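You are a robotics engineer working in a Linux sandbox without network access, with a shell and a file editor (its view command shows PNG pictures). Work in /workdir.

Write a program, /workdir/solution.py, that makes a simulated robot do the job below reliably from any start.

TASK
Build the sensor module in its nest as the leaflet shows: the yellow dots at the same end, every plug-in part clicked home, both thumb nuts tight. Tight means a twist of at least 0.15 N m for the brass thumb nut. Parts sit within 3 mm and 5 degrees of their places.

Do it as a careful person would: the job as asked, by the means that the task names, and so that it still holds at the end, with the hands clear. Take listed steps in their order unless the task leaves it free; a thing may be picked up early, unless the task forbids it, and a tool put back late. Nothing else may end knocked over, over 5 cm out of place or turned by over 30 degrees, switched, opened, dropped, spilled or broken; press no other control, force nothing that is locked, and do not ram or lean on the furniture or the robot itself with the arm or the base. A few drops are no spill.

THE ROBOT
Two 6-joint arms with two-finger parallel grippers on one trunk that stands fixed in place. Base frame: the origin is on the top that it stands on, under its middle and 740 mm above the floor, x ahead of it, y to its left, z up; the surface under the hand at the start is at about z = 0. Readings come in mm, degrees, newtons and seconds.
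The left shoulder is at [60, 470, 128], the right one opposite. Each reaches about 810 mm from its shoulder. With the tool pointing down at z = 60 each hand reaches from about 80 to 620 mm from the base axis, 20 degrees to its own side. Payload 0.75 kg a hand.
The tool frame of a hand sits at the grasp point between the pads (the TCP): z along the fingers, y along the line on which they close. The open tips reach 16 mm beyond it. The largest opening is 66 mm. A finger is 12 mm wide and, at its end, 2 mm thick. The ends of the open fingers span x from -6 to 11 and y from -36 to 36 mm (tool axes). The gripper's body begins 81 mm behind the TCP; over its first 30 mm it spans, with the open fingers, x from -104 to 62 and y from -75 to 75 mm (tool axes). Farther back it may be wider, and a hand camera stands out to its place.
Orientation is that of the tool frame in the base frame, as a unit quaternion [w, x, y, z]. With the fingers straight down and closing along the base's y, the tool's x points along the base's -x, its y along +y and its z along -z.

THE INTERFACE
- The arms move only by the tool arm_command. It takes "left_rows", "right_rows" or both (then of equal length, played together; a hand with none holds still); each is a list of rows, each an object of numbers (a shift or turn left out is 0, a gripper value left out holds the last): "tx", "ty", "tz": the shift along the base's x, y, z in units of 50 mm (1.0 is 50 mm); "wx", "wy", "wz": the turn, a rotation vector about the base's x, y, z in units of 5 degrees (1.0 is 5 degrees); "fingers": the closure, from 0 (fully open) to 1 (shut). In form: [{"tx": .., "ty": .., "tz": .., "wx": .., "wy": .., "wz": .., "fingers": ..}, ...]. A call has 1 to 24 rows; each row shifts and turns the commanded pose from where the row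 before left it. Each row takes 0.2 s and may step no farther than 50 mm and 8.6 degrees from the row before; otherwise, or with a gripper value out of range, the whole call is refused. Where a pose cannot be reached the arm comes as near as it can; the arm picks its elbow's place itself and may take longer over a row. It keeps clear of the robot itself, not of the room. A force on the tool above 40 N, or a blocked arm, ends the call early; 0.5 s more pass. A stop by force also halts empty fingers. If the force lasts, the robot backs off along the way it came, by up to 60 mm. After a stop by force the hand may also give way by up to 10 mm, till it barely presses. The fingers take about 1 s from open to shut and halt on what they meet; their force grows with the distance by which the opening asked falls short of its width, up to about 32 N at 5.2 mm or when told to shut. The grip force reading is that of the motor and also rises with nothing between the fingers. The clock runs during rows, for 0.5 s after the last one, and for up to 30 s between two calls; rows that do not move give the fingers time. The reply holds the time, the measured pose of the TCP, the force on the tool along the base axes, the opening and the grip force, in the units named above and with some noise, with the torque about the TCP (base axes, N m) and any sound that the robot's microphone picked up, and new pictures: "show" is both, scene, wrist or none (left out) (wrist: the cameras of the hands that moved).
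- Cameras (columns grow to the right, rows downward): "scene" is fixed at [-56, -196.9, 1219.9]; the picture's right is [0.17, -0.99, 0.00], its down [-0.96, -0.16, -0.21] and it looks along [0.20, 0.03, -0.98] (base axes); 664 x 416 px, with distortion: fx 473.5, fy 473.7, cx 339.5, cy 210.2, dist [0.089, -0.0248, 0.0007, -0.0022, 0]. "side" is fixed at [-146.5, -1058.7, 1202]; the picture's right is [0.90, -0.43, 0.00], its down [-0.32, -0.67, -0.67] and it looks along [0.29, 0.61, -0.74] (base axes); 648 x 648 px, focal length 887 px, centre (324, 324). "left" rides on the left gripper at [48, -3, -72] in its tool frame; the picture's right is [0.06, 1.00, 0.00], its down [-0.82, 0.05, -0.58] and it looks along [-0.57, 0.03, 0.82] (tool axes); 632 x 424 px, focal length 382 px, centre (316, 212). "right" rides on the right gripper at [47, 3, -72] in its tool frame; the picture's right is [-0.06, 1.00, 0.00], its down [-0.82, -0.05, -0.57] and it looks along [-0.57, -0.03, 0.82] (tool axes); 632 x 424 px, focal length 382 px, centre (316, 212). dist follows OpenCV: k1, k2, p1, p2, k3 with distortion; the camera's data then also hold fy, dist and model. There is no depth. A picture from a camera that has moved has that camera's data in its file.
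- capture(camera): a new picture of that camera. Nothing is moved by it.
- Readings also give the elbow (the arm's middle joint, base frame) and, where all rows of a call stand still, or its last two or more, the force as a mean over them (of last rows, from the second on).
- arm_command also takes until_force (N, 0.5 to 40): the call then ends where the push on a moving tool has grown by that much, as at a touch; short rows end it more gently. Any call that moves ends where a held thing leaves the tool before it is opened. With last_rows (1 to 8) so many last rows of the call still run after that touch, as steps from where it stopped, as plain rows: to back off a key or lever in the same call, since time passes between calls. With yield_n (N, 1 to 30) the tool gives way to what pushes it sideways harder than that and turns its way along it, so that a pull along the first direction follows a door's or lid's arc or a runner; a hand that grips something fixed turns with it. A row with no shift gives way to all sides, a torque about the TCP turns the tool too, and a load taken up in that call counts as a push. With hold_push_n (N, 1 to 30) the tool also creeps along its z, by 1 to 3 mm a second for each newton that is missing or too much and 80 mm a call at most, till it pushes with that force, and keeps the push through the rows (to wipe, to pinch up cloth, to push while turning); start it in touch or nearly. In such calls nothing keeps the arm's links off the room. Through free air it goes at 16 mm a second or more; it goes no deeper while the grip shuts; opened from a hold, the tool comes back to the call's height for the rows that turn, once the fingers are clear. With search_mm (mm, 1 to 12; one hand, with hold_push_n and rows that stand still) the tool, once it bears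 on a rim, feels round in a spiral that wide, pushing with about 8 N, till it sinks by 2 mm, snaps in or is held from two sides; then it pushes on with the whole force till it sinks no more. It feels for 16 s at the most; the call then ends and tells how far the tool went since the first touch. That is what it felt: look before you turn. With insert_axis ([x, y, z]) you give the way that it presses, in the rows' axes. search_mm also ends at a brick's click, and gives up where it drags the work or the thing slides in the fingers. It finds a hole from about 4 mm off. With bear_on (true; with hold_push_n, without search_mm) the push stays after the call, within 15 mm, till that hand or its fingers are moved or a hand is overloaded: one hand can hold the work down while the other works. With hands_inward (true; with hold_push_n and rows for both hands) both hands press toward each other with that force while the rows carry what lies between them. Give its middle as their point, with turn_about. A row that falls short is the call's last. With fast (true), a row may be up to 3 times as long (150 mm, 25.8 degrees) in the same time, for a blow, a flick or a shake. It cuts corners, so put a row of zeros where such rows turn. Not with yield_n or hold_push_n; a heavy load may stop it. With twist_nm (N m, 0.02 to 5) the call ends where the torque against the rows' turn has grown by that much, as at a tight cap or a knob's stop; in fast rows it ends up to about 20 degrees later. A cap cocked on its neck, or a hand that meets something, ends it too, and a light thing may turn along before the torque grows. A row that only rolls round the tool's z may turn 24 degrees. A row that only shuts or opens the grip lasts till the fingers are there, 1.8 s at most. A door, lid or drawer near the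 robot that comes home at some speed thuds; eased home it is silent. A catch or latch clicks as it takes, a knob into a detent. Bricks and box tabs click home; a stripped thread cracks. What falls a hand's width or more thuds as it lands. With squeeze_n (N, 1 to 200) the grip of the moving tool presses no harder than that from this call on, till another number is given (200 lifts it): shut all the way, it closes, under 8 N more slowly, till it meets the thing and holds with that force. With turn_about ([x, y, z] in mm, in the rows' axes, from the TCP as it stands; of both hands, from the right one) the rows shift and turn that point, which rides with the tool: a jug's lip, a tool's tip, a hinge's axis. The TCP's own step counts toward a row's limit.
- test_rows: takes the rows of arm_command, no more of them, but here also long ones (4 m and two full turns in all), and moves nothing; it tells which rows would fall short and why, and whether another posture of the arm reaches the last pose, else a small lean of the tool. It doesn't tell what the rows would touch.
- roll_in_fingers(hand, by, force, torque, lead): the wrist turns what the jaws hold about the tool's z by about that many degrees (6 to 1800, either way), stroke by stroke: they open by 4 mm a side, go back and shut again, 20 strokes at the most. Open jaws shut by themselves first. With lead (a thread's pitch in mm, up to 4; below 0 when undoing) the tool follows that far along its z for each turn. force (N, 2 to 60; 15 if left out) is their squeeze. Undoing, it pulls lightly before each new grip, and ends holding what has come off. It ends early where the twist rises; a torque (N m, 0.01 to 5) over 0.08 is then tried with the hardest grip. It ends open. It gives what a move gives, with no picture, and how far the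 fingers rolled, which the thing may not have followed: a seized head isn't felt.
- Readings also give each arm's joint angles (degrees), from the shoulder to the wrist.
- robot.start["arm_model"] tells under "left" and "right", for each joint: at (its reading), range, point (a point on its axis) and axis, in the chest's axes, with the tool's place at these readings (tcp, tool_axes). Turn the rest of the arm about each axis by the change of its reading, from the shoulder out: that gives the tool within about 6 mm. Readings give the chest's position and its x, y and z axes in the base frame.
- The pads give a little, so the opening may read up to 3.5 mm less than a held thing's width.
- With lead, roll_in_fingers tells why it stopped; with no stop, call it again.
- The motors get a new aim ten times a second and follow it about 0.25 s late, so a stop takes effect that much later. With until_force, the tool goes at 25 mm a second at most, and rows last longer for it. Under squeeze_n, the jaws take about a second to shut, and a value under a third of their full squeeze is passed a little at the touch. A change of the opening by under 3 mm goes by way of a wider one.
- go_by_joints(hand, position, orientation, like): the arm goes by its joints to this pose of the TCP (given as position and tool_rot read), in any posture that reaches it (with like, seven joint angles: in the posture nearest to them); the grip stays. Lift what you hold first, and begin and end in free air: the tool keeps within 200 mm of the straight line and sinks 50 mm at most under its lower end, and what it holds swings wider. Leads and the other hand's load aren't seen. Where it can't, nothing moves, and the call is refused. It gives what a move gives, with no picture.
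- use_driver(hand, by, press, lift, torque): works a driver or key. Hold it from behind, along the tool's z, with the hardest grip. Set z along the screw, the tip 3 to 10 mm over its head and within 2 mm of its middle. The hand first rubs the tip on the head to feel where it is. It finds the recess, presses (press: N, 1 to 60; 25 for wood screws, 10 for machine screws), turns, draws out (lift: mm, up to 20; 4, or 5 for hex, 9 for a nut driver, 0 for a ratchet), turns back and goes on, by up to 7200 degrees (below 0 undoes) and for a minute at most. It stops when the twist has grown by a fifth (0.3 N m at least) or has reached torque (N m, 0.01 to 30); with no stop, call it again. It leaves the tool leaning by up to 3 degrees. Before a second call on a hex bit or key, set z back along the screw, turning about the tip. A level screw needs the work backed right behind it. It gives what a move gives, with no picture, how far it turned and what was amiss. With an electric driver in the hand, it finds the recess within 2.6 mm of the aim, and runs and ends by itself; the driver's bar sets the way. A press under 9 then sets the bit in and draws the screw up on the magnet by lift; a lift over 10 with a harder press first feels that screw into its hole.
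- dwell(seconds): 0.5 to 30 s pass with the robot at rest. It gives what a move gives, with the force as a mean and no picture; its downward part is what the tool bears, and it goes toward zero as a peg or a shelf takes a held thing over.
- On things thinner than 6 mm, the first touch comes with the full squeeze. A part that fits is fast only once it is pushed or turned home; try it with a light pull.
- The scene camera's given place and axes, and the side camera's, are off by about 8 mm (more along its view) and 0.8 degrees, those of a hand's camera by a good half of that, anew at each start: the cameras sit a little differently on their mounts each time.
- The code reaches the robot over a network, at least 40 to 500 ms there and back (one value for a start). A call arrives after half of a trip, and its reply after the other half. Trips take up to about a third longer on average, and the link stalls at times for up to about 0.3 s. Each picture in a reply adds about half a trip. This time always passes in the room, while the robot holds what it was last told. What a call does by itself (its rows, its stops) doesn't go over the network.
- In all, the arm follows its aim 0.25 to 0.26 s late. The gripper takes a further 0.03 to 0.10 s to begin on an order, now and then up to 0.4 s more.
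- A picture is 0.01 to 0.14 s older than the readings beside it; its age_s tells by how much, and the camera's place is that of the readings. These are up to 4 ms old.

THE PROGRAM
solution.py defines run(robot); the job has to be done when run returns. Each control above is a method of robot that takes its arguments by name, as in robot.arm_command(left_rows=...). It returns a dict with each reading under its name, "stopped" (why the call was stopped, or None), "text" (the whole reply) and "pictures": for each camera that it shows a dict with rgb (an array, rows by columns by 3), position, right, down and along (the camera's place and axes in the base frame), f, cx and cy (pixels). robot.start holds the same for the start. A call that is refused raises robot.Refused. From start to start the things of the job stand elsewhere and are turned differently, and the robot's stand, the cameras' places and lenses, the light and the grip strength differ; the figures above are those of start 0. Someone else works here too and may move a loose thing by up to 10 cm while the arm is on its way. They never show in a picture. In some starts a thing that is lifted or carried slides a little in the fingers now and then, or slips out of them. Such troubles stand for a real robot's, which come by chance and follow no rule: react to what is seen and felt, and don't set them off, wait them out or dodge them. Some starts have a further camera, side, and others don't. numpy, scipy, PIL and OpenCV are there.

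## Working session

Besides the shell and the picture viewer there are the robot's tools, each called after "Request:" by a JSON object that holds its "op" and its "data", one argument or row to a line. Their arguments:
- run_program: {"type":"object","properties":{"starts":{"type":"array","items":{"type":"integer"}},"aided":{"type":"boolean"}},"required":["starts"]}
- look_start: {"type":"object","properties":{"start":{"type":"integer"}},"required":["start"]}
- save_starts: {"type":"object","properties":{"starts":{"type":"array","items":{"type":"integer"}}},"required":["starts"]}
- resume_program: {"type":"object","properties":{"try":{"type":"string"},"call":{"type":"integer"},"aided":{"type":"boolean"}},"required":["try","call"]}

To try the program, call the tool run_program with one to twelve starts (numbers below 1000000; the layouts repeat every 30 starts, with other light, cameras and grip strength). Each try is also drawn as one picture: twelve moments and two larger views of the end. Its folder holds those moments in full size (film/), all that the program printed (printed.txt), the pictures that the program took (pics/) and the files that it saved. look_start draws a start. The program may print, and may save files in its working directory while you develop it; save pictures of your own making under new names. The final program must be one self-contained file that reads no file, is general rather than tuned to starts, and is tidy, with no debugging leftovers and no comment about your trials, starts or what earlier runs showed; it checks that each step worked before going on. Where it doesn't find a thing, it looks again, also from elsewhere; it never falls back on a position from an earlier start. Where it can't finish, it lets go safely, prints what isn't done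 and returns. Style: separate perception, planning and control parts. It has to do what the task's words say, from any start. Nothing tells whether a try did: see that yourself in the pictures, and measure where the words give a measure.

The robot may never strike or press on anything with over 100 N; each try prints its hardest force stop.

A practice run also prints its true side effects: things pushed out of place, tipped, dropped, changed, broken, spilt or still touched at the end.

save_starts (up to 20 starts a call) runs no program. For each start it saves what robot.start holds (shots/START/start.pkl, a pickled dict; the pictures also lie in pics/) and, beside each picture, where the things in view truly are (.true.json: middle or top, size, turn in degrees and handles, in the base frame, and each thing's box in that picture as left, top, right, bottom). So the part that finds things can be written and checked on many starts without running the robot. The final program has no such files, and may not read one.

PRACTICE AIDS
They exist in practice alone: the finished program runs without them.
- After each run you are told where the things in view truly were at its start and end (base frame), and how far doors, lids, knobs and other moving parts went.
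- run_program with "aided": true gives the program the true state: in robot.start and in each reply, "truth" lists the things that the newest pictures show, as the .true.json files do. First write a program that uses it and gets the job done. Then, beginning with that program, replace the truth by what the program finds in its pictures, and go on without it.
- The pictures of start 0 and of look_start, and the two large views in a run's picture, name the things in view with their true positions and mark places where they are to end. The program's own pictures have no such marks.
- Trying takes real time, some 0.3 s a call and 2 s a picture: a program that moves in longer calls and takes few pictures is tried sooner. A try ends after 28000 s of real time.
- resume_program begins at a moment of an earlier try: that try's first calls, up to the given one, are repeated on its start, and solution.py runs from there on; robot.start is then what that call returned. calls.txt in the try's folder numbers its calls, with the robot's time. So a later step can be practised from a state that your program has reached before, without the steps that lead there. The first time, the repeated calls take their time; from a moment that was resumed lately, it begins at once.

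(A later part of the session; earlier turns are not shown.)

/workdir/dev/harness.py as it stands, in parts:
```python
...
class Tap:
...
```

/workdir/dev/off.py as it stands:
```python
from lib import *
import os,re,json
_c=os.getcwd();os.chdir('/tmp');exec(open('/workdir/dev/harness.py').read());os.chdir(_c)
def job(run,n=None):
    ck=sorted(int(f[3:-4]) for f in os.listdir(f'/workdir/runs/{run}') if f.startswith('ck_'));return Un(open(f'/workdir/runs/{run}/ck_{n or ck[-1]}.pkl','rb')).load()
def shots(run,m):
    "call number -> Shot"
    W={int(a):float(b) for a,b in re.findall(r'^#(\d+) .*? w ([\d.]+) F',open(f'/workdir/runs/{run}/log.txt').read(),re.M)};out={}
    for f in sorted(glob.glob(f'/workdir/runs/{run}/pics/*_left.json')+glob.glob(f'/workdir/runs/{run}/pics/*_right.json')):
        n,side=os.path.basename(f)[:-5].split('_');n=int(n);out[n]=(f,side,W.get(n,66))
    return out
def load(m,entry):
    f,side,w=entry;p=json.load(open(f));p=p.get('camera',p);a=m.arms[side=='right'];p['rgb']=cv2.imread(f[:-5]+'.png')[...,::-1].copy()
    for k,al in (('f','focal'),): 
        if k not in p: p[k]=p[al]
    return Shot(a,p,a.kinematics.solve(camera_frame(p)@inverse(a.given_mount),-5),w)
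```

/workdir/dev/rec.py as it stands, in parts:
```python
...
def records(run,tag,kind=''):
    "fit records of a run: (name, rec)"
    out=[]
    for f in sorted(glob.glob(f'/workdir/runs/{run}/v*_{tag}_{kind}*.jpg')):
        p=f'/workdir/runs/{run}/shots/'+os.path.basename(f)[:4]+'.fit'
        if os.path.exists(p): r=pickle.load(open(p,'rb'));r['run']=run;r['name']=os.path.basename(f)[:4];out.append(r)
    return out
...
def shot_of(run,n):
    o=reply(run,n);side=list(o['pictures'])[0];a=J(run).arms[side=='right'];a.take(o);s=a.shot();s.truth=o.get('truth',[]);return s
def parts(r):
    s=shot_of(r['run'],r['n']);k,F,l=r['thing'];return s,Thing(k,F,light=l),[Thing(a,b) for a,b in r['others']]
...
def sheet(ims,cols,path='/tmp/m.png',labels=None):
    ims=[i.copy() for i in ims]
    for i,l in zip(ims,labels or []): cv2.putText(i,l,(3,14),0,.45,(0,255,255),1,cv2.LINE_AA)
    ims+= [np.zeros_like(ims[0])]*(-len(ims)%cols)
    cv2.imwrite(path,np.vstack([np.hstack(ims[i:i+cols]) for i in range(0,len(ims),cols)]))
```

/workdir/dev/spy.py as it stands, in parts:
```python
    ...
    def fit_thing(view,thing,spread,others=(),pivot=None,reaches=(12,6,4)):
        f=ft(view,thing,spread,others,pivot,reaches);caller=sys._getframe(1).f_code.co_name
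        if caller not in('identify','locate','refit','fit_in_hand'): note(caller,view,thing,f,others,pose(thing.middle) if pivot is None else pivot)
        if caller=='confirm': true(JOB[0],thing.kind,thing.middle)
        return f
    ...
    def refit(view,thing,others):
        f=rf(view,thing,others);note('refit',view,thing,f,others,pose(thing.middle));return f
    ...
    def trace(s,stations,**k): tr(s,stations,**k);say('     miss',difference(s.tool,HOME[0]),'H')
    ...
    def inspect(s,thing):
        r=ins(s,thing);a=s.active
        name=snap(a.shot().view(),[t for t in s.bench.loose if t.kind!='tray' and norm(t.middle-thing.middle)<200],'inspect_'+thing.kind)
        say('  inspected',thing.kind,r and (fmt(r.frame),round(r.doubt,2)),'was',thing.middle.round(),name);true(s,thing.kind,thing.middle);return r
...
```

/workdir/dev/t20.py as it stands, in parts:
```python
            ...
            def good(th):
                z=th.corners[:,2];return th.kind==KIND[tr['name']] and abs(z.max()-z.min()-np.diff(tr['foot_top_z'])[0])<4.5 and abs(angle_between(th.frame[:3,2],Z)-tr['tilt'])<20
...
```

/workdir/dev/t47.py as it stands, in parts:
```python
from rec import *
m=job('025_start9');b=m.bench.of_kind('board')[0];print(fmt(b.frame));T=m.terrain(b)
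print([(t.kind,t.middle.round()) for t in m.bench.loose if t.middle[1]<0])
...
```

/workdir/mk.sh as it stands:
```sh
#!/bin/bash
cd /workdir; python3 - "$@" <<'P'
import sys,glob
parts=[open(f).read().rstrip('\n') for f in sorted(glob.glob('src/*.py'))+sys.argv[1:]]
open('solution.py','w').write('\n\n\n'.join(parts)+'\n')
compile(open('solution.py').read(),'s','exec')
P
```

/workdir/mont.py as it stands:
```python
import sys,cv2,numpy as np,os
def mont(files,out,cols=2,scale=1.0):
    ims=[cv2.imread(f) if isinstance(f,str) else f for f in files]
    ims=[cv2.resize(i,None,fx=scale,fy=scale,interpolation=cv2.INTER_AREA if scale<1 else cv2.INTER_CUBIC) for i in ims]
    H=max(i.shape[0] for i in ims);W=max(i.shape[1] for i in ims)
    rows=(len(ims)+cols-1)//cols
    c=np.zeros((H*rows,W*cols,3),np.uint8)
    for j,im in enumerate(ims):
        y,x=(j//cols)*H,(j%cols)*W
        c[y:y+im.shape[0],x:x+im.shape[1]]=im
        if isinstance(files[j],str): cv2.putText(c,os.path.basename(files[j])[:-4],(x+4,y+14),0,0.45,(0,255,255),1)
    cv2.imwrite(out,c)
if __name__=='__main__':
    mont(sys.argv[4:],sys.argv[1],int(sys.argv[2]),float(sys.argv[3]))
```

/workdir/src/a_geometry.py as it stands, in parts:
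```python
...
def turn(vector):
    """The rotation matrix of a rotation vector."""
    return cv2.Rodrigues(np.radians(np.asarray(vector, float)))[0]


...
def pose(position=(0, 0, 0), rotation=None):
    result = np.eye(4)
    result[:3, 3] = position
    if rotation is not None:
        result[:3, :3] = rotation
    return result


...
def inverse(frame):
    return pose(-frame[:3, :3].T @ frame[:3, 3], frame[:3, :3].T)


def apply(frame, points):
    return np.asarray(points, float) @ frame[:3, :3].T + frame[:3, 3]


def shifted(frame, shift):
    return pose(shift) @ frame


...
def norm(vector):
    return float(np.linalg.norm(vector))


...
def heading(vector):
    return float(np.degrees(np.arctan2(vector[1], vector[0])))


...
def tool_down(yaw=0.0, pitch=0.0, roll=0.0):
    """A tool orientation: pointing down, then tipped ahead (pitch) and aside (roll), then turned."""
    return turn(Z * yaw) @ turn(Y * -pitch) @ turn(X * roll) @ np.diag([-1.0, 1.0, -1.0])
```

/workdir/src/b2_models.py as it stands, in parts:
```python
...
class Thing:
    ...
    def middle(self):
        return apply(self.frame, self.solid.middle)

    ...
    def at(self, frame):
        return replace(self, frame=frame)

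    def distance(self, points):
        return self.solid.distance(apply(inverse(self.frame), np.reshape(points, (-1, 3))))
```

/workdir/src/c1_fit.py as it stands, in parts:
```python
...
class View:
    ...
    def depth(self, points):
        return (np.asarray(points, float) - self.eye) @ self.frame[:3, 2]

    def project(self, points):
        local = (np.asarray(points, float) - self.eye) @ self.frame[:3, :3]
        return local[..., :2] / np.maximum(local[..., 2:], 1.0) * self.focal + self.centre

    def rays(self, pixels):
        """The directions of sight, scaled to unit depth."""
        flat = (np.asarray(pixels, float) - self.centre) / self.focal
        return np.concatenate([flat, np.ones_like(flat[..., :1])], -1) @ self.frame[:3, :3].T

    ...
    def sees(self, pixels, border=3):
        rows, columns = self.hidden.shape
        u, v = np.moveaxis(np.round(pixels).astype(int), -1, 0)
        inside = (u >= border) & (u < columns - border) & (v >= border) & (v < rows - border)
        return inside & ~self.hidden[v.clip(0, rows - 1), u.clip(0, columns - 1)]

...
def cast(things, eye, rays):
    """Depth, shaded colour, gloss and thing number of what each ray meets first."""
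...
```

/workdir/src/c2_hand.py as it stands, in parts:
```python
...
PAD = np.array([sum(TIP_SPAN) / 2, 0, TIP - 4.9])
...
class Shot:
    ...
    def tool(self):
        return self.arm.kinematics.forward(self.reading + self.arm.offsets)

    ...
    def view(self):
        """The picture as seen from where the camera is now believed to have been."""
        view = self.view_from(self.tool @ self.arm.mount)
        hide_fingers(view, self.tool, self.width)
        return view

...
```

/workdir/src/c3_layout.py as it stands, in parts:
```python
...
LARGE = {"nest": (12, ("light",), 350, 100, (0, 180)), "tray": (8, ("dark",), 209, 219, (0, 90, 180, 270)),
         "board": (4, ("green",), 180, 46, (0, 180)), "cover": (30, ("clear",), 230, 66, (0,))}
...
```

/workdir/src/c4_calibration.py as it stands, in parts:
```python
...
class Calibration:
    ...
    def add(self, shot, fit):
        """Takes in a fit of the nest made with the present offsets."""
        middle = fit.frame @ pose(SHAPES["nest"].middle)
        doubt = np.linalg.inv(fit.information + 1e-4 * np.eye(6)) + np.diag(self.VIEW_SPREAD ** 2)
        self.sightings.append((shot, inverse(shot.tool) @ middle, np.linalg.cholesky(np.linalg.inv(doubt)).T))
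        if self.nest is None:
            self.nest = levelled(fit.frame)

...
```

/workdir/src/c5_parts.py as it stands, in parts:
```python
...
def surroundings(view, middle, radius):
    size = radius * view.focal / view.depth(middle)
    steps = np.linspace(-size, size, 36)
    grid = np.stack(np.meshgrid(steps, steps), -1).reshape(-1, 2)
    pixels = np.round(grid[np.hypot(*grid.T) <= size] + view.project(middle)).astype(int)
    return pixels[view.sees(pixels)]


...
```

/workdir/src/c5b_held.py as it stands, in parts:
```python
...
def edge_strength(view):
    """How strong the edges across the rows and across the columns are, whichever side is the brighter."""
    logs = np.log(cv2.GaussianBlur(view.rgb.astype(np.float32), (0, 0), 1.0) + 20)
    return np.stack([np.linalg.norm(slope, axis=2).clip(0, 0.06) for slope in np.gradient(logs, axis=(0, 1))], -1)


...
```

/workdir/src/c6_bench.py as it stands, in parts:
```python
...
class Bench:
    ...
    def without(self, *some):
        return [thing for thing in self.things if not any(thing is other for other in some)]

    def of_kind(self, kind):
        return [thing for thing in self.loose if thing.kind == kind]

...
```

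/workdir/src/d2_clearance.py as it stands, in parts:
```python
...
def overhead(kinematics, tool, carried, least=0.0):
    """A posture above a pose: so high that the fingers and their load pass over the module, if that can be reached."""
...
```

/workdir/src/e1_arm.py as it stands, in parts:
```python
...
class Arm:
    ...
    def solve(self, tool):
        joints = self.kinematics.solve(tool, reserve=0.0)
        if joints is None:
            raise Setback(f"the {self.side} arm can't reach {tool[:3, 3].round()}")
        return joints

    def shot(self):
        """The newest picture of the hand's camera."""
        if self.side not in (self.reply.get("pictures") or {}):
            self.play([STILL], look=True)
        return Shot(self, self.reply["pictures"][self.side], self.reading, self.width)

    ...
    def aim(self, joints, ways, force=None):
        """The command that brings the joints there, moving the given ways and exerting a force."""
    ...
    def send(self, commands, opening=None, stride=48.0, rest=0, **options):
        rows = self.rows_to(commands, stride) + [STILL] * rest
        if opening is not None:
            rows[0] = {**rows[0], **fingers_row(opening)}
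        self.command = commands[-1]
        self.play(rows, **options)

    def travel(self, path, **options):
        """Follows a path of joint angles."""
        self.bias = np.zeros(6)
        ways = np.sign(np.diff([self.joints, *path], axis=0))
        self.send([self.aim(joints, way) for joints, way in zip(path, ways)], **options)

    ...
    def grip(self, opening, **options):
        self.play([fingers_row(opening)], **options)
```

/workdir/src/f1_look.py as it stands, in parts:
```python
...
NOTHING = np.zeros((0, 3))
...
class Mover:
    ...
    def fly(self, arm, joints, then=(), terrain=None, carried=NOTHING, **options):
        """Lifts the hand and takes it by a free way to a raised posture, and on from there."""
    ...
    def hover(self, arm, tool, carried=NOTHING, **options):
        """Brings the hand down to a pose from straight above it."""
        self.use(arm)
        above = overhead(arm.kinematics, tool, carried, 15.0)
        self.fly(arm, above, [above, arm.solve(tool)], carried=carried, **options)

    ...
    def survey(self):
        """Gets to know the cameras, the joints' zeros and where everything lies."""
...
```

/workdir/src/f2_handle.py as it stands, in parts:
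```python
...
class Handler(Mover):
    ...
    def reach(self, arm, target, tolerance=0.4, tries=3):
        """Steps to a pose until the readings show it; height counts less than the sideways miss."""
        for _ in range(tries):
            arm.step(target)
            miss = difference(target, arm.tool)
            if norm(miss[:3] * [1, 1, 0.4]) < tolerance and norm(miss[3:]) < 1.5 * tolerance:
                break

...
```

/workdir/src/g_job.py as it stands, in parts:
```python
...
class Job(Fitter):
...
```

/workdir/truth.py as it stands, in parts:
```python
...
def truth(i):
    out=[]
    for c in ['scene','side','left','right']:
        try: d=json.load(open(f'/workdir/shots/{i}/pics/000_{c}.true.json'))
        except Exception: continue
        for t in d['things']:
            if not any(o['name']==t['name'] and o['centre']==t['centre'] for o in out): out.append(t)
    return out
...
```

```bash
cd /workdir/dev; sed -n 1,15p ../truth.py; cat > t48.py <<'E'
from rec import *
from truth import truth
import sys
NM={'spacer':'spacer','plug':'plug','fuse':'fuse','relay':'relay','red card':'red','blue card':'blue','yellow card':'yellow','nut':'nut','board':'circuit','cover':'cover'}
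for run in sorted(os.path.basename(d) for p in sys.argv[1:] for d in glob.glob(f'/workdir/runs/{p}*')):
    ck=min(int(f[3:-4]) for f in os.listdir(f'/workdir/runs/{run}') if f.startswith('ck_'));m=job(run,ck);S=int(run.split('start')[1])%30
    T=truth(S);T=list(T.values()) if isinstance(T,dict) else T;used=set();fp=[];good=[]
    for t in m.bench.loose:
        if t.kind=='tray': continue
        c=[i for i,x in enumerate(T) if NM[t.kind] in x['name'] and norm((np.array(x['centre'])-t.middle)[:2])<20]
        if c: used.add(c[0]);good.append(t.doubt)
        else: fp.append(f"{t.kind}({t.middle[0]:.0f},{t.middle[1]:.0f} d{t.doubt:.2f} r{t.seen_from:.0f})")
    print(run[4:],f'maxd{max(good):.2f}','FP',' '.join(fp),'MISS',[(x['name'],x['centre']) for i,x in enumerate(T) if i not in used and any(n in x['name'] for n in NM.values())])
E
python3 t48.py 024 025
```

```text
import json,glob
def truth(i):
    out=[]
    for c in ['scene','side','left','right']:
        try: d=json.load(open(f'/workdir/shots/{i}/pics/000_{c}.true.json'))
        except Exception: continue
        for t in d['things']:
            if not any(o['name']==t['name'] and o['centre']==t['centre'] for o in out): out.append(t)
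    return out
if __name__=='__main__':
    for i in range(30):
        T=truth(i)
        print('start',i,len(T))
        s=''
        for t in sorted(T,key=lambda t:t['name']):
start0 maxd0.35 FP spacer(-60,29 d0.23 r630) spacer(750,583 d0.29 r752) MISS []
start1 maxd0.37 FP relay(566,553 d0.25 r490) spacer(314,-860 d0.37 r559) spacer(711,688 d0.24 r715) relay(747,-594 d0.27 r744) relay(49,-873 d0.13 r1068) relay(213,-418 d0.33 r1184) relay(204,-553 d0.30 r1376) relay(339,312 d0.12 r1511) MISS []
start3 maxd0.26 FP relay(204,-386 d0.14 r812) relay(196,-458 d0.34 r907) spacer(359,-742 d0.23 r1025) relay(163,-586 d0.11 r1556) MISS []
start4 maxd0.25 FP spacer(394,-699 d0.21 r467) spacer(433,-698 d0.26 r493) relay(344,-709 d0.26 r964) relay(465,-702 d0.19 r1020) MISS []
start5 maxd0.39 FP spacer(319,-700 d0.20 r463) spacer(350,-700 d0.22 r466) MISS []
start6 maxd0.28 FP relay(509,697 d0.33 r459) relay(235,-406 d0.31 r893) relay(255,-702 d0.29 r990) relay(360,456 d0.41 r1515) MISS []
start7 maxd0.26 FP spacer(293,-604 d0.36 r431) relay(429,815 d0.32 r1123) MISS []
start8 maxd0.38 FP spacer(-59,34 d0.28 r619) MISS []
start0 maxd0.35 FP spacer(311,61 d0.14 r943) MISS []
start10 maxd0.29 FP relay(251,-437 d0.15 r811) relay(255,-507 d0.34 r906) MISS []
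start11 maxd0.40 FP relay(449,-749 d0.32 r446) relay(553,-752 d0.31 r560) spacer(587,-744 d0.26 r580) relay(199,-454 d0.36 r901) MISS []
start12 maxd0.32 FP spacer(392,-702 d0.29 r452) spacer(379,-261 d0.15 r1135) MISS []
start14 maxd0.26 FP spacer(-62,43 d0.22 r652) spacer(407,-607 d0.19 r1046) relay(531,797 d0.18 r1211) MISS []
start2 maxd0.29 FP spacer(383,-801 d0.32 r540) spacer(433,-799 d0.25 r589) relay(-53,12 d0.23 r630) spacer(626,-799 d0.28 r673) relay(232,-362 d0.30 r705) relay(247,-405 d0.18 r779) relay(469,-811 d0.20 r1135) MISS []
start4 maxd0.23 FP spacer(392,-700 d0.22 r468) relay(347,-713 d0.24 r966) relay(465,-703 d0.21 r1024) MISS []
start9 maxd0.35 FP relay(589,-713 d0.15 r562) relay(254,-327 d0.15 r797) relay(249,-403 d0.36 r896) MISS []
```

```bash
cd /workdir; python3 mont.py /tmp/m.png 2 0.5 runs/025_start2/v007* runs/025_start2/v008* runs/025_start2/v009* runs/025_start2/v010*
```

```text
(no output)
```

View /tmp/m.png

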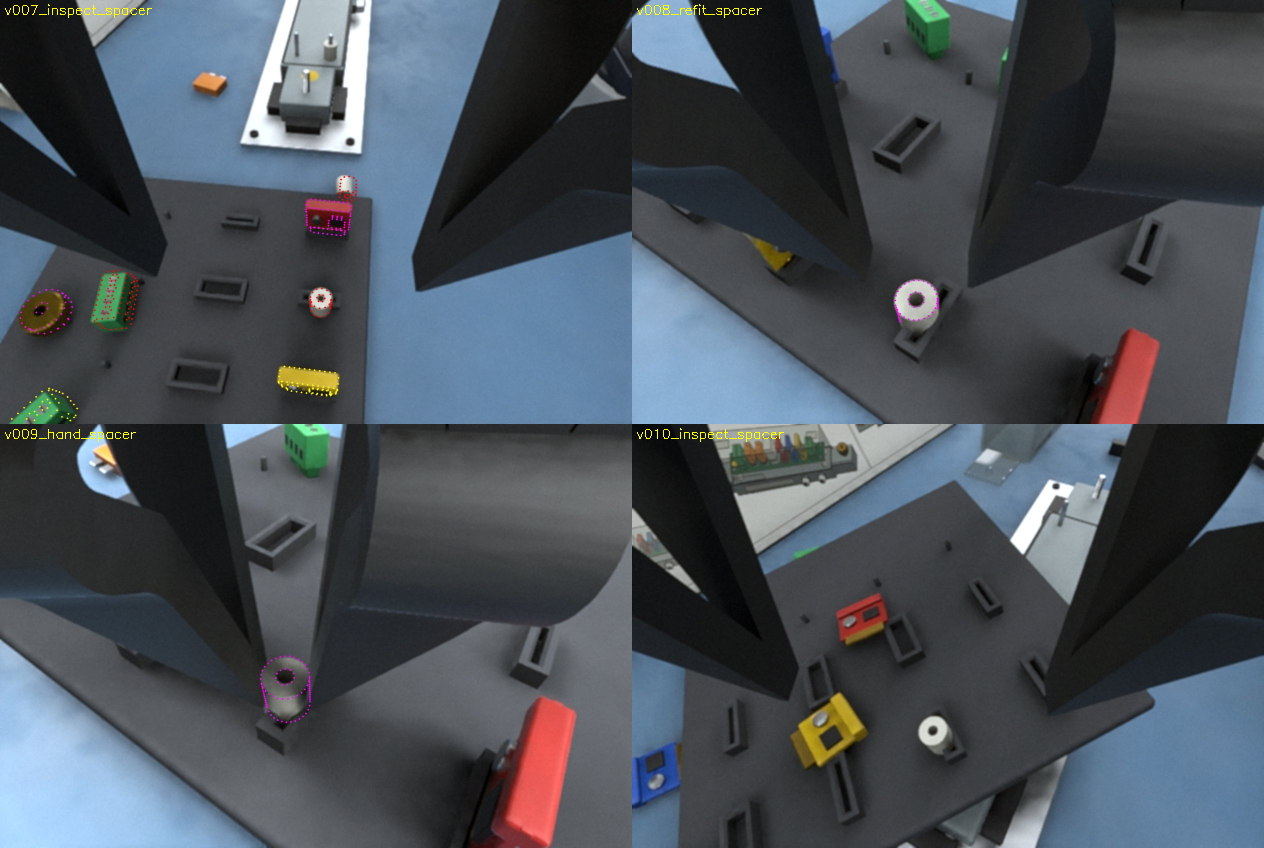

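```bash
cd /workdir/dev; grep -h "inspected" ../runs/02[45]*/log.txt | grep None | cut -c1-80 | sort | uniq -c | awk '{$1=$1};1' | head -20; cat > t49.py <<'E'
from rec import *
out=[]
for run in sorted(os.path.basename(d) for d in glob.glob('/workdir/runs/025*')):
    for r in records(run,'hand'):
        s,t,o=parts(r);tr=[x for x in o if x.kind=='tray']
        if not tr or t.kind in LARGE or tr[0].distance([*t.middle[:2],4])[0]>0: continue
        s0=shot_of(run,r['n']-1);t0=t.at(s0.tool@inverse(s.tool)@t.frame);res=[]
        v0,v=s0.view(),s.view()
        a=fit_thing(v0,tr[0],(2,2,.5,.2,.2,1),o+[t0],reaches=(10,5,4));b=fit_thing(v,tr[0].at(a.frame),(1,1,.5,.2,.2,.5),o+[t],reaches=(6,4))
        px=surroundings(v0,t0.middle,26);px=np.unique(np.concatenate([px+d for d in ((0,0),(2,0),(0,2),(2,2))]),axis=0);px=px[v0.sees(px)]
        near=np.zeros(len(px),bool)
        for d in ((0,0),(5,0),(-5,0),(0,5),(0,-5),(0,10),(0,-10)): near|=np.isfinite(cast([t0],v0.eye,v0.rays(px+d))[0])
        px=px[~near];E0,E1=edge_strength(v0),edge_strength(v)
        c=max(np.corrcoef(E0[px[:,1],px[:,0]].ravel(),E1[(px[:,1]+dy).clip(0,423),px[:,0]+dx].ravel())[0,1] for dx in range(-6,7,2) for dy in range(-8,9,2))
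        out.append(f"{run[9:]}{t.kind[:3]} {a.support:.2f}>{b.support:.2f} c{c:.1f}")
print(' | '.join(out))
m=job('025_start4',min(int(f[3:-4]) for f in os.listdir('/workdir/runs/025_start4') if f.startswith('ck_')))
ims=[]
for run,p in (('025_start4',(392,-700,7)),('025_start9',(254,-327,14)),('025_start2',(383,-801,7)),('025_start0',(311,61,7)),('025_start11',(449,-749,7)),('025_start12',(379,-261,7))):
    best=None
    for n in sorted(int(f[:-4]) for f in os.listdir(f'/workdir/runs/{run}/shots') if f.endswith('pkl'))[:20]:
        v=shot_of(run,n).view();px=v.project(np.array(p,float))
        if v.sees(px) and v.depth(p)>0 and (best is None or v.depth(p)<best[0]): best=v.depth(p),v,px
    _,v,px=best;im=np.ascontiguousarray(v.rgb.clip(0,255).astype(np.uint8)[...,::-1]);cv2.circle(im,tuple(px.astype(int)),16,(255,0,255));ims.append(cv2.resize(im[::-1,::-1],None,fx=.66,fy=.66))
sheet(ims,3)
E
python3 t49.py
```

```text
1 inspected blue card None was [100. -92. 16.] v051_inspect_blue_card.jpg
1 inspected blue card None was [116. -32. 16.] v061_inspect_blue_card.jpg
1 inspected fuse None was [267. 154. 55.] v101_inspect_fuse.jpg
1 inspected fuse None was [287. 38. 12.] v079_inspect_fuse.jpg
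1 inspected nut None was [476. 170. 8.] v108_inspect_nut.jpg
1 inspected spacer None was [115. 301. 7.] v010_inspect_spacer.jpg
1 inspected spacer None was [183. -21. 7.] v014_inspect_spacer.jpg
1 inspected spacer None was [262. 491. 7.] v016_inspect_spacer.jpg
1 inspected spacer None was [280. -7. 7.] v011_inspect_spacer.jpg
1 inspected spacer None was [293. 520. 7.] v027_inspect_spacer.jpg
1 inspected spacer None was [372. 73. 7.] v010_inspect_spacer.jpg
1 inspected yellow card None was [ 102. -101. 15.] v071_inspect_yellow_card.jp
0red 0.65>0.77 c0.2 | 0blu 0.70>0.64 c0.3 | 0yel 0.70>0.50 c0.2 | 0plu 0.70>0.73 c0.4 | 0nut 0.63>0.73 c0.2 | 0nut 0.71>0.71 c0.1 | 10red 0.42>0.00 c0.1 | 10blu 0.46>0.72 c0.1 | 10yel 0.61>0.71 c0.2 | 10plu 0.71>0.53 c0.1 | 10plu 0.55>0.69 c0.2 | 11spa 0.68>0.46 c0.1 | 11red 0.57>0.53 c-0.0 | 11blu 0.49>0.59 c0.2 | 11yel 0.62>0.75 c-0.1 | 11plu 0.67>0.59 c0.2 | 12spa 0.27>0.48 c0.0 | 12spa 0.44>0.61 c0.2 | 12red 0.53>0.04 c-0.0 | 12blu 0.39>0.60 c0.2 | 12yel 0.49>0.61 c0.1 | 12fus 0.43>0.36 c0.0 | 12plu 0.53>0.80 c-0.0 | 12nut 0.83>0.81 c0.1 | 12nut 0.68>0.73 c0.2 | 14spa 0.72>0.71 c0.2 | 14red 0.55>0.57 c-0.0 | 14blu 0.58>0.70 c0.1 | 14yel 0.61>0.74 c0.3 | 14fus 0.54>0.74 c0.2 | 14plu 0.79>0.76 c0.1 | 14plu 0.68>0.69 c0.2 | 2spa 0.33>0.32 c0.6 | 4red 0.54>0.76 c0.1 | 4blu 0.51>0.60 c0.2 | 4yel 0.54>0.64 c0.1 | 4fus 0.53>0.72 c0.0 | 4nut 0.61>0.69 c0.2 | 4nut 0.73>0.65 c0.1
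```

View /tmp/m.png

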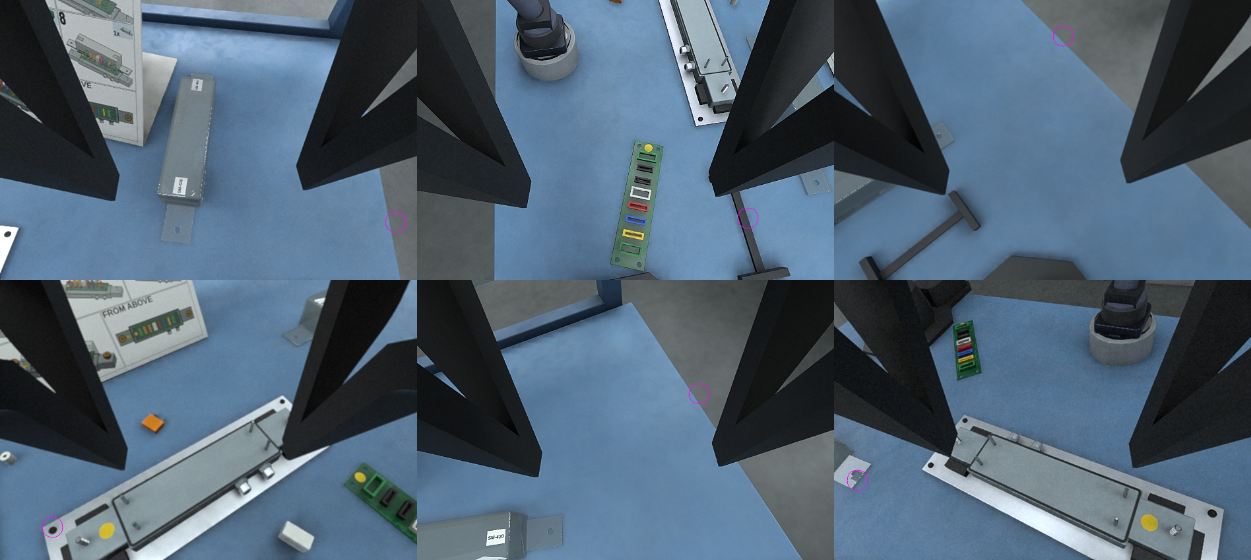

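```bash
cd /workdir; cat > dev/exp_w.py <<'E'
def run(robot):
    S=int(os.getcwd().split('start')[-1]);m=Job(Tap(robot));JOB[0]=m;m.survey()
    t=m.inspect(min(m.bench.of_kind('spacer'),key=lambda t:norm(t.middle-[239,208,16])));arm=m.arms[0]
    V=S//30
    def report(tag):
        T=m.robot.last.get('truth',[]);print(V,tag,arm.tool[:3,3].round(1),'w',arm.width,[(x['name'][:3],x['centre'],x['tilt'],x['yaw']) for x in T if norm(np.array(x['centre'][:2])-[240,190])<45])
    yaw={0:0,1:0,2:90,3:0}[V]
    tool=pose(t.middle*[1,1,0]+Z*(8+8.6),tool_down(-90+yaw))@pose(-PAD)@pose(-Z*2)
    m.hover(arm,shifted(tool,Z*25),opening=26,rest=1,look=True)
    f=refit(arm.shot().view(),t,m.bench.without(t));tool=shifted(tool,(t.at(f.frame).middle-t.middle)*[1,1,0]);c=t.at(f.frame).middle
    m.reach(arm,shifted(tool,Z*15));m.reach(arm,tool);arm.grip(0.0,look=True);report('closed')
    def about(axis,a,h): return shifted(pose(c-5*Z,turn(axis*a))@pose(-(c-5*Z))@tool,Z*h)
    try:
        if V==0:
            for k,(a,h) in enumerate(((45,2),(-45,4),(45,6),(-45,8),(0,10))):
                arm.send([arm.aim(arm.solve(about(Z,a,h)),0)],rest=1,look=True);report(f'twist {a} {h}')
        if V in(1,2):
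            ax=tool[:3,0]
            for k,(a,h) in enumerate(((12,2),(-12,3),(24,5),(-24,7),(0,10))):
                arm.send([arm.aim(arm.solve(about(ax,a,h)),0)],rest=1,look=True);report(f'rock {a} {h}')
        if V==3:
            R=m.arms[1];tray=m.bench.of_kind('tray')[0];p=apply(tray.frame,(-15,-18,8));p=min((apply(tray.frame,(x,y,8)) for x in(-20,30) for y in(-24,)),key=lambda p:-norm(p-c));print('press at',p,tray.frame[:3,3],heading(tray.frame[:3,0]))
            T=pose(p,tool_down(90,35))@pose(-Z*16)
            m.fly(R,overhead(R.kinematics,T,NOTHING,15.),[R.solve(shifted(T,Z*10))],opening=0)
            R.trace([(shifted(T,-Z*1),2),(shifted(T,-Z*1),12),(shifted(T,-Z*1),20)]);print('R',R.tool[:3,3],T[:3,3])
            for F in (4,8,12,18):
                arm.trace([(shifted(tool,Z*2),-F)]*2,look=True);report(f'pull {F}')
        arm.travel([arm.solve(shifted(tool,Z*18))],stride=6,rest=1,look=True);report('lift')
    except Setback as e: print(e)
E
./mk.sh dev/harness.py dev/spy.py dev/exp_w.py
```

```text
(no output)
```

Request:
{"op": "run_program", "data": {
  "starts": [2,32,62,92],
  "aided": true
}}

```text
start 2: the program ran to its end; ended at 105 s after 43 calls; force stops 0; side effects: slim spacer1 is still touched; picture: runs/026_start2/film.png
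truly, at the start (base frame, mm): circuit board middle [47.0, -293.0, 5.0], turned 24.0 degrees; clear cover middle [374.0, -397.0, 28.0], turned -93.0 degrees; spacer middle [71.0, 68.0, 7.0], turned 140.0 degrees; spacer middle [239.0, 208.0, 16.0], turned 0.0 degrees; spacer middle [231.0, 113.0, 6.0], turned 3.0 degrees; spacer middle [166.0, 231.0, 7.0], turned 40.0 degrees; terminal plug middle [367.0, 289.0, 20.0], turned 148.0 degrees; blade fuse middle [331.0, 408.0, 5.0], turned -10.0 degrees; blade fuse middle [365.0, -1.0, 5.0], turned 73.0 degrees; relay middle [181.0, 383.0, 16.0], turned 19.0 degrees; red sensor card middle [240.0, 155.0, 25.0], turned -90.0 degrees; blue sensor card middle [300.0, 305.0, 25.0], turned -90.0 degrees; yellow sensor card middle [240.0, 255.0, 25.0], turned -90.0 degrees; terminal plug middle [355.0, 224.0, 20.0], turned -169.0 degrees; brass thumb nut middle [482.0, 275.0, 8.0], turned 168.0 degrees; brass thumb nut middle [394.0, 234.0, 16.0], turned 113.0 degrees
truly, at the end (base frame, mm): circuit board middle [47.0, -293.0, 5.0], turned 24.0 degrees; clear cover middle [374.0, -397.0, 28.0], turned -93.0 degrees; spacer middle [71.0, 68.0, 7.0], turned 140.0 degrees; spacer middle [237.0, 212.0, 27.0], turned -1.0 degrees; spacer middle [231.0, 113.0, 6.0], turned 3.0 degrees; spacer middle [166.0, 231.0, 7.0], turned 40.0 degrees; terminal plug middle [366.0, 290.0, 23.0], turned 147.0 degrees; blade fuse middle [331.0, 408.0, 5.0], turned -10.0 degrees; blade fuse middle [365.0, -1.0, 5.0], turned 73.0 degrees; relay middle [181.0, 383.0, 16.0], turned 19.0 degrees; red sensor card middle [237.0, 158.0, 35.0], turned -91.0 degrees; blue sensor card middle [300.0, 307.0, 32.0], turned -91.0 degrees; yellow sensor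 card middle [239.0, 258.0, 35.0], turned -91.0 degrees; terminal plug middle [353.0, 225.0, 23.0], turned -170.0 degrees; brass thumb nut middle [482.0, 275.0, 8.0], turned 168.0 degrees; brass thumb nut middle [392.0, 235.0, 18.0], turned 112.0 degrees
0 closed [237.2 201.3  31.3] w 10.9 [('spa', [239.0, 209.0, 16.0], 1, 0.0), ('red', [240.0, 155.0, 25.0], 0, -90.0)]
0 twist 45 2 [239.  203.8  31.2] w 10.6 [('spa', [239.0, 209.0, 16.0], 1, 0.0), ('red', [240.0, 155.0, 25.0], 0, -90.0)]
0 twist -45 4 [235.1 203.7  31.1] w 10.6 [('spa', [239.0, 209.0, 16.0], 1, 0.0), ('red', [240.0, 155.0, 25.0], 0, -90.0)]
0 twist 45 6 [237.2 206.   31.6] w 10.6 [('spa', [238.0, 210.0, 16.0], 1, 0.0), ('red', [238.0, 156.0, 25.0], 0, -90.0)]
0 twist -45 8 [232.6 204.4  32.1] w 10.6 [('spa', [238.0, 211.0, 16.0], 1, -1.0), ('red', [238.0, 157.0, 25.0], 0, -91.0)]
0 twist 0 10 [234.1 205.2  33.4] w 10.9 [('spa', [235.0, 213.0, 17.0], 1, -1.0), ('red', [235.0, 160.0, 25.0], 0, -91.0)]
0 lift [235.4 204.   43.7] w 10.9 [('spa', [237.0, 212.0, 27.0], 3, -1.0), ('red', [237.0, 158.0, 35.0], 3, -91.0)]

start 32: the program ran to its end; ended at 116 s after 43 calls; force stops 0; side effects: slim spacer1 is still touched; picture: runs/026_start32/film.png
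truly, at the start (base frame, mm): circuit board middle [47.0, -293.0, 5.0], turned 24.0 degrees; clear cover middle [374.0, -397.0, 28.0], turned -93.0 degrees; spacer middle [71.0, 68.0, 7.0], turned 140.0 degrees; spacer middle [239.0, 208.0, 16.0], turned 0.0 degrees; spacer middle [231.0, 113.0, 6.0], turned 3.0 degrees; spacer middle [166.0, 231.0, 7.0], turned 40.0 degrees; terminal plug middle [367.0, 289.0, 20.0], turned 148.0 degrees; blade fuse middle [331.0, 408.0, 5.0], turned -10.0 degrees; blade fuse middle [365.0, -1.0, 5.0], turned 73.0 degrees; relay middle [181.0, 383.0, 16.0], turned 19.0 degrees; red sensor card middle [240.0, 155.0, 25.0], turned -90.0 degrees; blue sensor card middle [300.0, 305.0, 25.0], turned -90.0 degrees; yellow sensor card middle [240.0, 255.0, 25.0], turned -90.0 degrees; terminal plug middle [355.0, 224.0, 20.0], turned -169.0 degrees; brass thumb nut middle [482.0, 275.0, 8.0], turned 168.0 degrees; brass thumb nut middle [394.0, 234.0, 16.0], turned 113.0 degrees
truly, at the end (base frame, mm): circuit board middle [47.0, -293.0, 5.0], turned 24.0 degrees; clear cover middle [374.0, -397.0, 28.0], turned -93.0 degrees; spacer middle [71.0, 68.0, 7.0], turned 140.0 degrees; spacer middle [237.0, 214.0, 25.0], turned -1.0 degrees; spacer middle [231.0, 113.0, 6.0], turned 3.0 degrees; spacer middle [166.0, 231.0, 7.0], turned 40.0 degrees; terminal plug middle [366.0, 291.0, 22.0], turned 147.0 degrees; blade fuse middle [331.0, 408.0, 5.0], turned -10.0 degrees; blade fuse middle [365.0, -1.0, 5.0], turned 73.0 degrees; relay middle [181.0, 383.0, 16.0], turned 19.0 degrees; red sensor card middle [237.0, 160.0, 33.0], turned -91.0 degrees; blue sensor card middle [300.0, 309.0, 30.0], turned -91.0 degrees; yellow sensor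 card middle [239.0, 260.0, 33.0], turned -91.0 degrees; terminal plug middle [353.0, 226.0, 22.0], turned -170.0 degrees; brass thumb nut middle [482.0, 275.0, 8.0], turned 168.0 degrees; brass thumb nut middle [392.0, 236.0, 17.0], turned 112.0 degrees
1 closed [236.4 201.3  31.1] w 10.9 [('spa', [238.0, 208.0, 16.0], 1, 0.0), ('red', [239.0, 155.0, 25.0], 0, -90.0)]
1 rock 12 2 [239.2 202.5  32.3] w 11.5 [('spa', [239.0, 210.0, 16.0], 1, 0.0), ('red', [239.0, 156.0, 25.0], 0, -90.0)]
1 rock -12 3 [233.8 202.2  32.2] w 11.8 [('spa', [239.0, 210.0, 16.0], 1, 0.0), ('red', [239.0, 156.0, 25.0], 0, -90.0)]
1 rock 24 5 [243.2 205.2  33.2] w 12.3 [('spa', [239.0, 213.0, 16.0], 2, -1.0), ('red', [239.0, 159.0, 25.0], 0, -91.0)]
1 rock -24 7 [233.  209.3  33.2] w 12.6 [('spa', [241.0, 217.0, 16.0], 1, -2.0), ('red', [240.0, 163.0, 25.0], 0, -91.0)]
1 rock 0 10 [235.3 206.3  38.7] w 10.6 [('spa', [237.0, 214.0, 18.0], 1, -1.0), ('red', [237.0, 160.0, 26.0], 1, -91.0)]
1 lift [234.8 206.5  45. ] w 10.6 [('spa', [237.0, 214.0, 24.0], 3, -1.0), ('red', [237.0, 160.0, 32.0], 3, -91.0)]

start 62: the program ran to its end; ended at 112 s after 42 calls; force stops 0; side effects: slim spacer1 is still touched; picture: runs/026_start62/film.png
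truly, at the start (base frame, mm): circuit board middle [47.0, -293.0, 5.0], turned 24.0 degrees; clear cover middle [374.0, -397.0, 28.0], turned -93.0 degrees; spacer middle [71.0, 68.0, 7.0], turned 140.0 degrees; spacer middle [239.0, 208.0, 16.0], turned 0.0 degrees; spacer middle [231.0, 113.0, 6.0], turned 3.0 degrees; spacer middle [166.0, 231.0, 7.0], turned 40.0 degrees; terminal plug middle [367.0, 289.0, 20.0], turned 148.0 degrees; blade fuse middle [331.0, 408.0, 5.0], turned -10.0 degrees; blade fuse middle [365.0, -1.0, 5.0], turned 73.0 degrees; relay middle [181.0, 383.0, 16.0], turned 19.0 degrees; red sensor card middle [240.0, 155.0, 25.0], turned -90.0 degrees; blue sensor card middle [300.0, 305.0, 25.0], turned -90.0 degrees; yellow sensor card middle [240.0, 255.0, 25.0], turned -90.0 degrees; terminal plug middle [355.0, 224.0, 20.0], turned -169.0 degrees; brass thumb nut middle [482.0, 275.0, 8.0], turned 168.0 degrees; brass thumb nut middle [394.0, 234.0, 16.0], turned 113.0 degrees
truly, at the end (base frame, mm): circuit board middle [47.0, -293.0, 5.0], turned 24.0 degrees; clear cover middle [374.0, -397.0, 28.0], turned -93.0 degrees; spacer middle [71.0, 68.0, 7.0], turned 140.0 degrees; spacer middle [241.0, 210.0, 25.0], turned -1.0 degrees; spacer middle [232.0, 107.0, 6.0], turned -6.0 degrees; spacer middle [166.0, 231.0, 7.0], turned 40.0 degrees; terminal plug middle [371.0, 288.0, 22.0], turned 147.0 degrees; blade fuse middle [331.0, 408.0, 5.0], turned -10.0 degrees; blade fuse middle [365.0, -1.0, 5.0], turned 73.0 degrees; relay middle [181.0, 383.0, 16.0], turned 19.0 degrees; red sensor card middle [241.0, 156.0, 33.0], turned -91.0 degrees; blue sensor card middle [305.0, 305.0, 30.0], turned -91.0 degrees; yellow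 sensor card middle [244.0, 253.0, 33.0], turned -92.0 degrees; terminal plug middle [357.0, 223.0, 22.0], turned -170.0 degrees; brass thumb nut middle [482.0, 275.0, 8.0], turned 168.0 degrees; brass thumb nut middle [397.0, 232.0, 17.0], turned 112.0 degrees
2 closed [241.  205.6  28.3] w 12.9 [('spa', [239.0, 209.0, 16.0], 1, 0.0), ('red', [240.0, 156.0, 25.0], 0, -90.0)]
2 rock 12 2 [241.5 208.8  28.6] w 13.0 [('spa', [239.0, 209.0, 16.0], 1, 0.0), ('red', [240.0, 156.0, 25.0], 0, -90.0)]
2 rock -12 3 [239.9 204.   33.2] w 14.1 [('spa', [238.0, 210.0, 20.0], 2, -1.0), ('red', [238.0, 156.0, 26.0], 2, -91.0)]
2 rock 24 5 [239.8 213.   30.5] w 13.3 [('spa', [238.0, 210.0, 16.0], 2, 0.0), ('red', [239.0, 156.0, 25.0], 0, -90.0)]
2 rock -24 7 [240.7 200.   36.5] w 12.3 [('spa', [240.0, 208.0, 20.0], 1, -1.0), ('red', [241.0, 154.0, 28.0], 1, -91.0)]
2 rock 0 10 [241.3 204.5  37. ] w 10.7 [('spa', [241.0, 207.0, 16.0], 1, -1.0), ('red', [242.0, 153.0, 25.0], 0, -91.0)]
2 lift [241.2 208.   45.3] w 10.7 [('spa', [241.0, 210.0, 24.0], 2, -1.0), ('red', [241.0, 156.0, 32.0], 3, -91.0)]

start 92: the program ran to its end; ended at 103 s after 39 calls; force stops 1, the hardest at 47 N; side effects: slim spacer1 is still touched; picture: runs/026_start92/film.png
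truly, at the start (base frame, mm): circuit board middle [47.0, -293.0, 5.0], turned 24.0 degrees; clear cover middle [374.0, -398.0, 28.0], turned -93.0 degrees; spacer middle [71.0, 68.0, 7.0], turned 140.0 degrees; spacer middle [239.0, 208.0, 16.0], turned 0.0 degrees; spacer middle [231.0, 113.0, 6.0], turned 3.0 degrees; spacer middle [166.0, 231.0, 7.0], turned 40.0 degrees; terminal plug middle [367.0, 289.0, 20.0], turned 148.0 degrees; blade fuse middle [331.0, 408.0, 5.0], turned -10.0 degrees; blade fuse middle [365.0, -1.0, 5.0], turned 73.0 degrees; relay middle [181.0, 383.0, 16.0], turned 19.0 degrees; red sensor card middle [240.0, 155.0, 25.0], turned -90.0 degrees; blue sensor card middle [300.0, 305.0, 25.0], turned -90.0 degrees; yellow sensor card middle [240.0, 255.0, 25.0], turned -90.0 degrees; terminal plug middle [355.0, 224.0, 20.0], turned -169.0 degrees; brass thumb nut middle [482.0, 275.0, 8.0], turned 168.0 degrees; brass thumb nut middle [394.0, 234.0, 16.0], turned 113.0 degrees
truly, at the end (base frame, mm): circuit board middle [47.0, -293.0, 5.0], turned 24.0 degrees; clear cover middle [374.0, -398.0, 28.0], turned -93.0 degrees; spacer middle [71.0, 68.0, 7.0], turned 140.0 degrees; spacer middle [239.0, 209.0, 16.0], turned 0.0 degrees; spacer middle [231.0, 113.0, 6.0], turned 3.0 degrees; spacer middle [166.0, 231.0, 7.0], turned 40.0 degrees; terminal plug middle [367.0, 289.0, 20.0], turned 148.0 degrees; blade fuse middle [331.0, 408.0, 5.0], turned -10.0 degrees; blade fuse middle [365.0, -1.0, 5.0], turned 73.0 degrees; relay middle [181.0, 383.0, 16.0], turned 19.0 degrees; red sensor card middle [240.0, 155.0, 25.0], turned -90.0 degrees; blue sensor card middle [300.0, 305.0, 25.0], turned -90.0 degrees; yellow sensor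 card middle [240.0, 255.0, 25.0], turned -90.0 degrees; terminal plug middle [355.0, 224.0, 20.0], turned -169.0 degrees; brass thumb nut middle [482.0, 275.0, 8.0], turned 168.0 degrees; brass thumb nut middle [394.0, 234.0, 16.0], turned 113.0 degrees
3 closed [238.4 201.   31.4] w 10.9 [('spa', [239.0, 208.0, 16.0], 1, 0.0), ('red', [240.0, 155.0, 25.0], 0, -90.0)]
press at [268.32 127.2    8.  ] [238.31 151.19   0.  ] 0.017274044246366305
the right arm stopped: stopped in row 1 (right hand): the force on the tool passed its limit at 47 N (the readings are from after the stop) (hand on the other arm); the commanded pose is now the measured one
```

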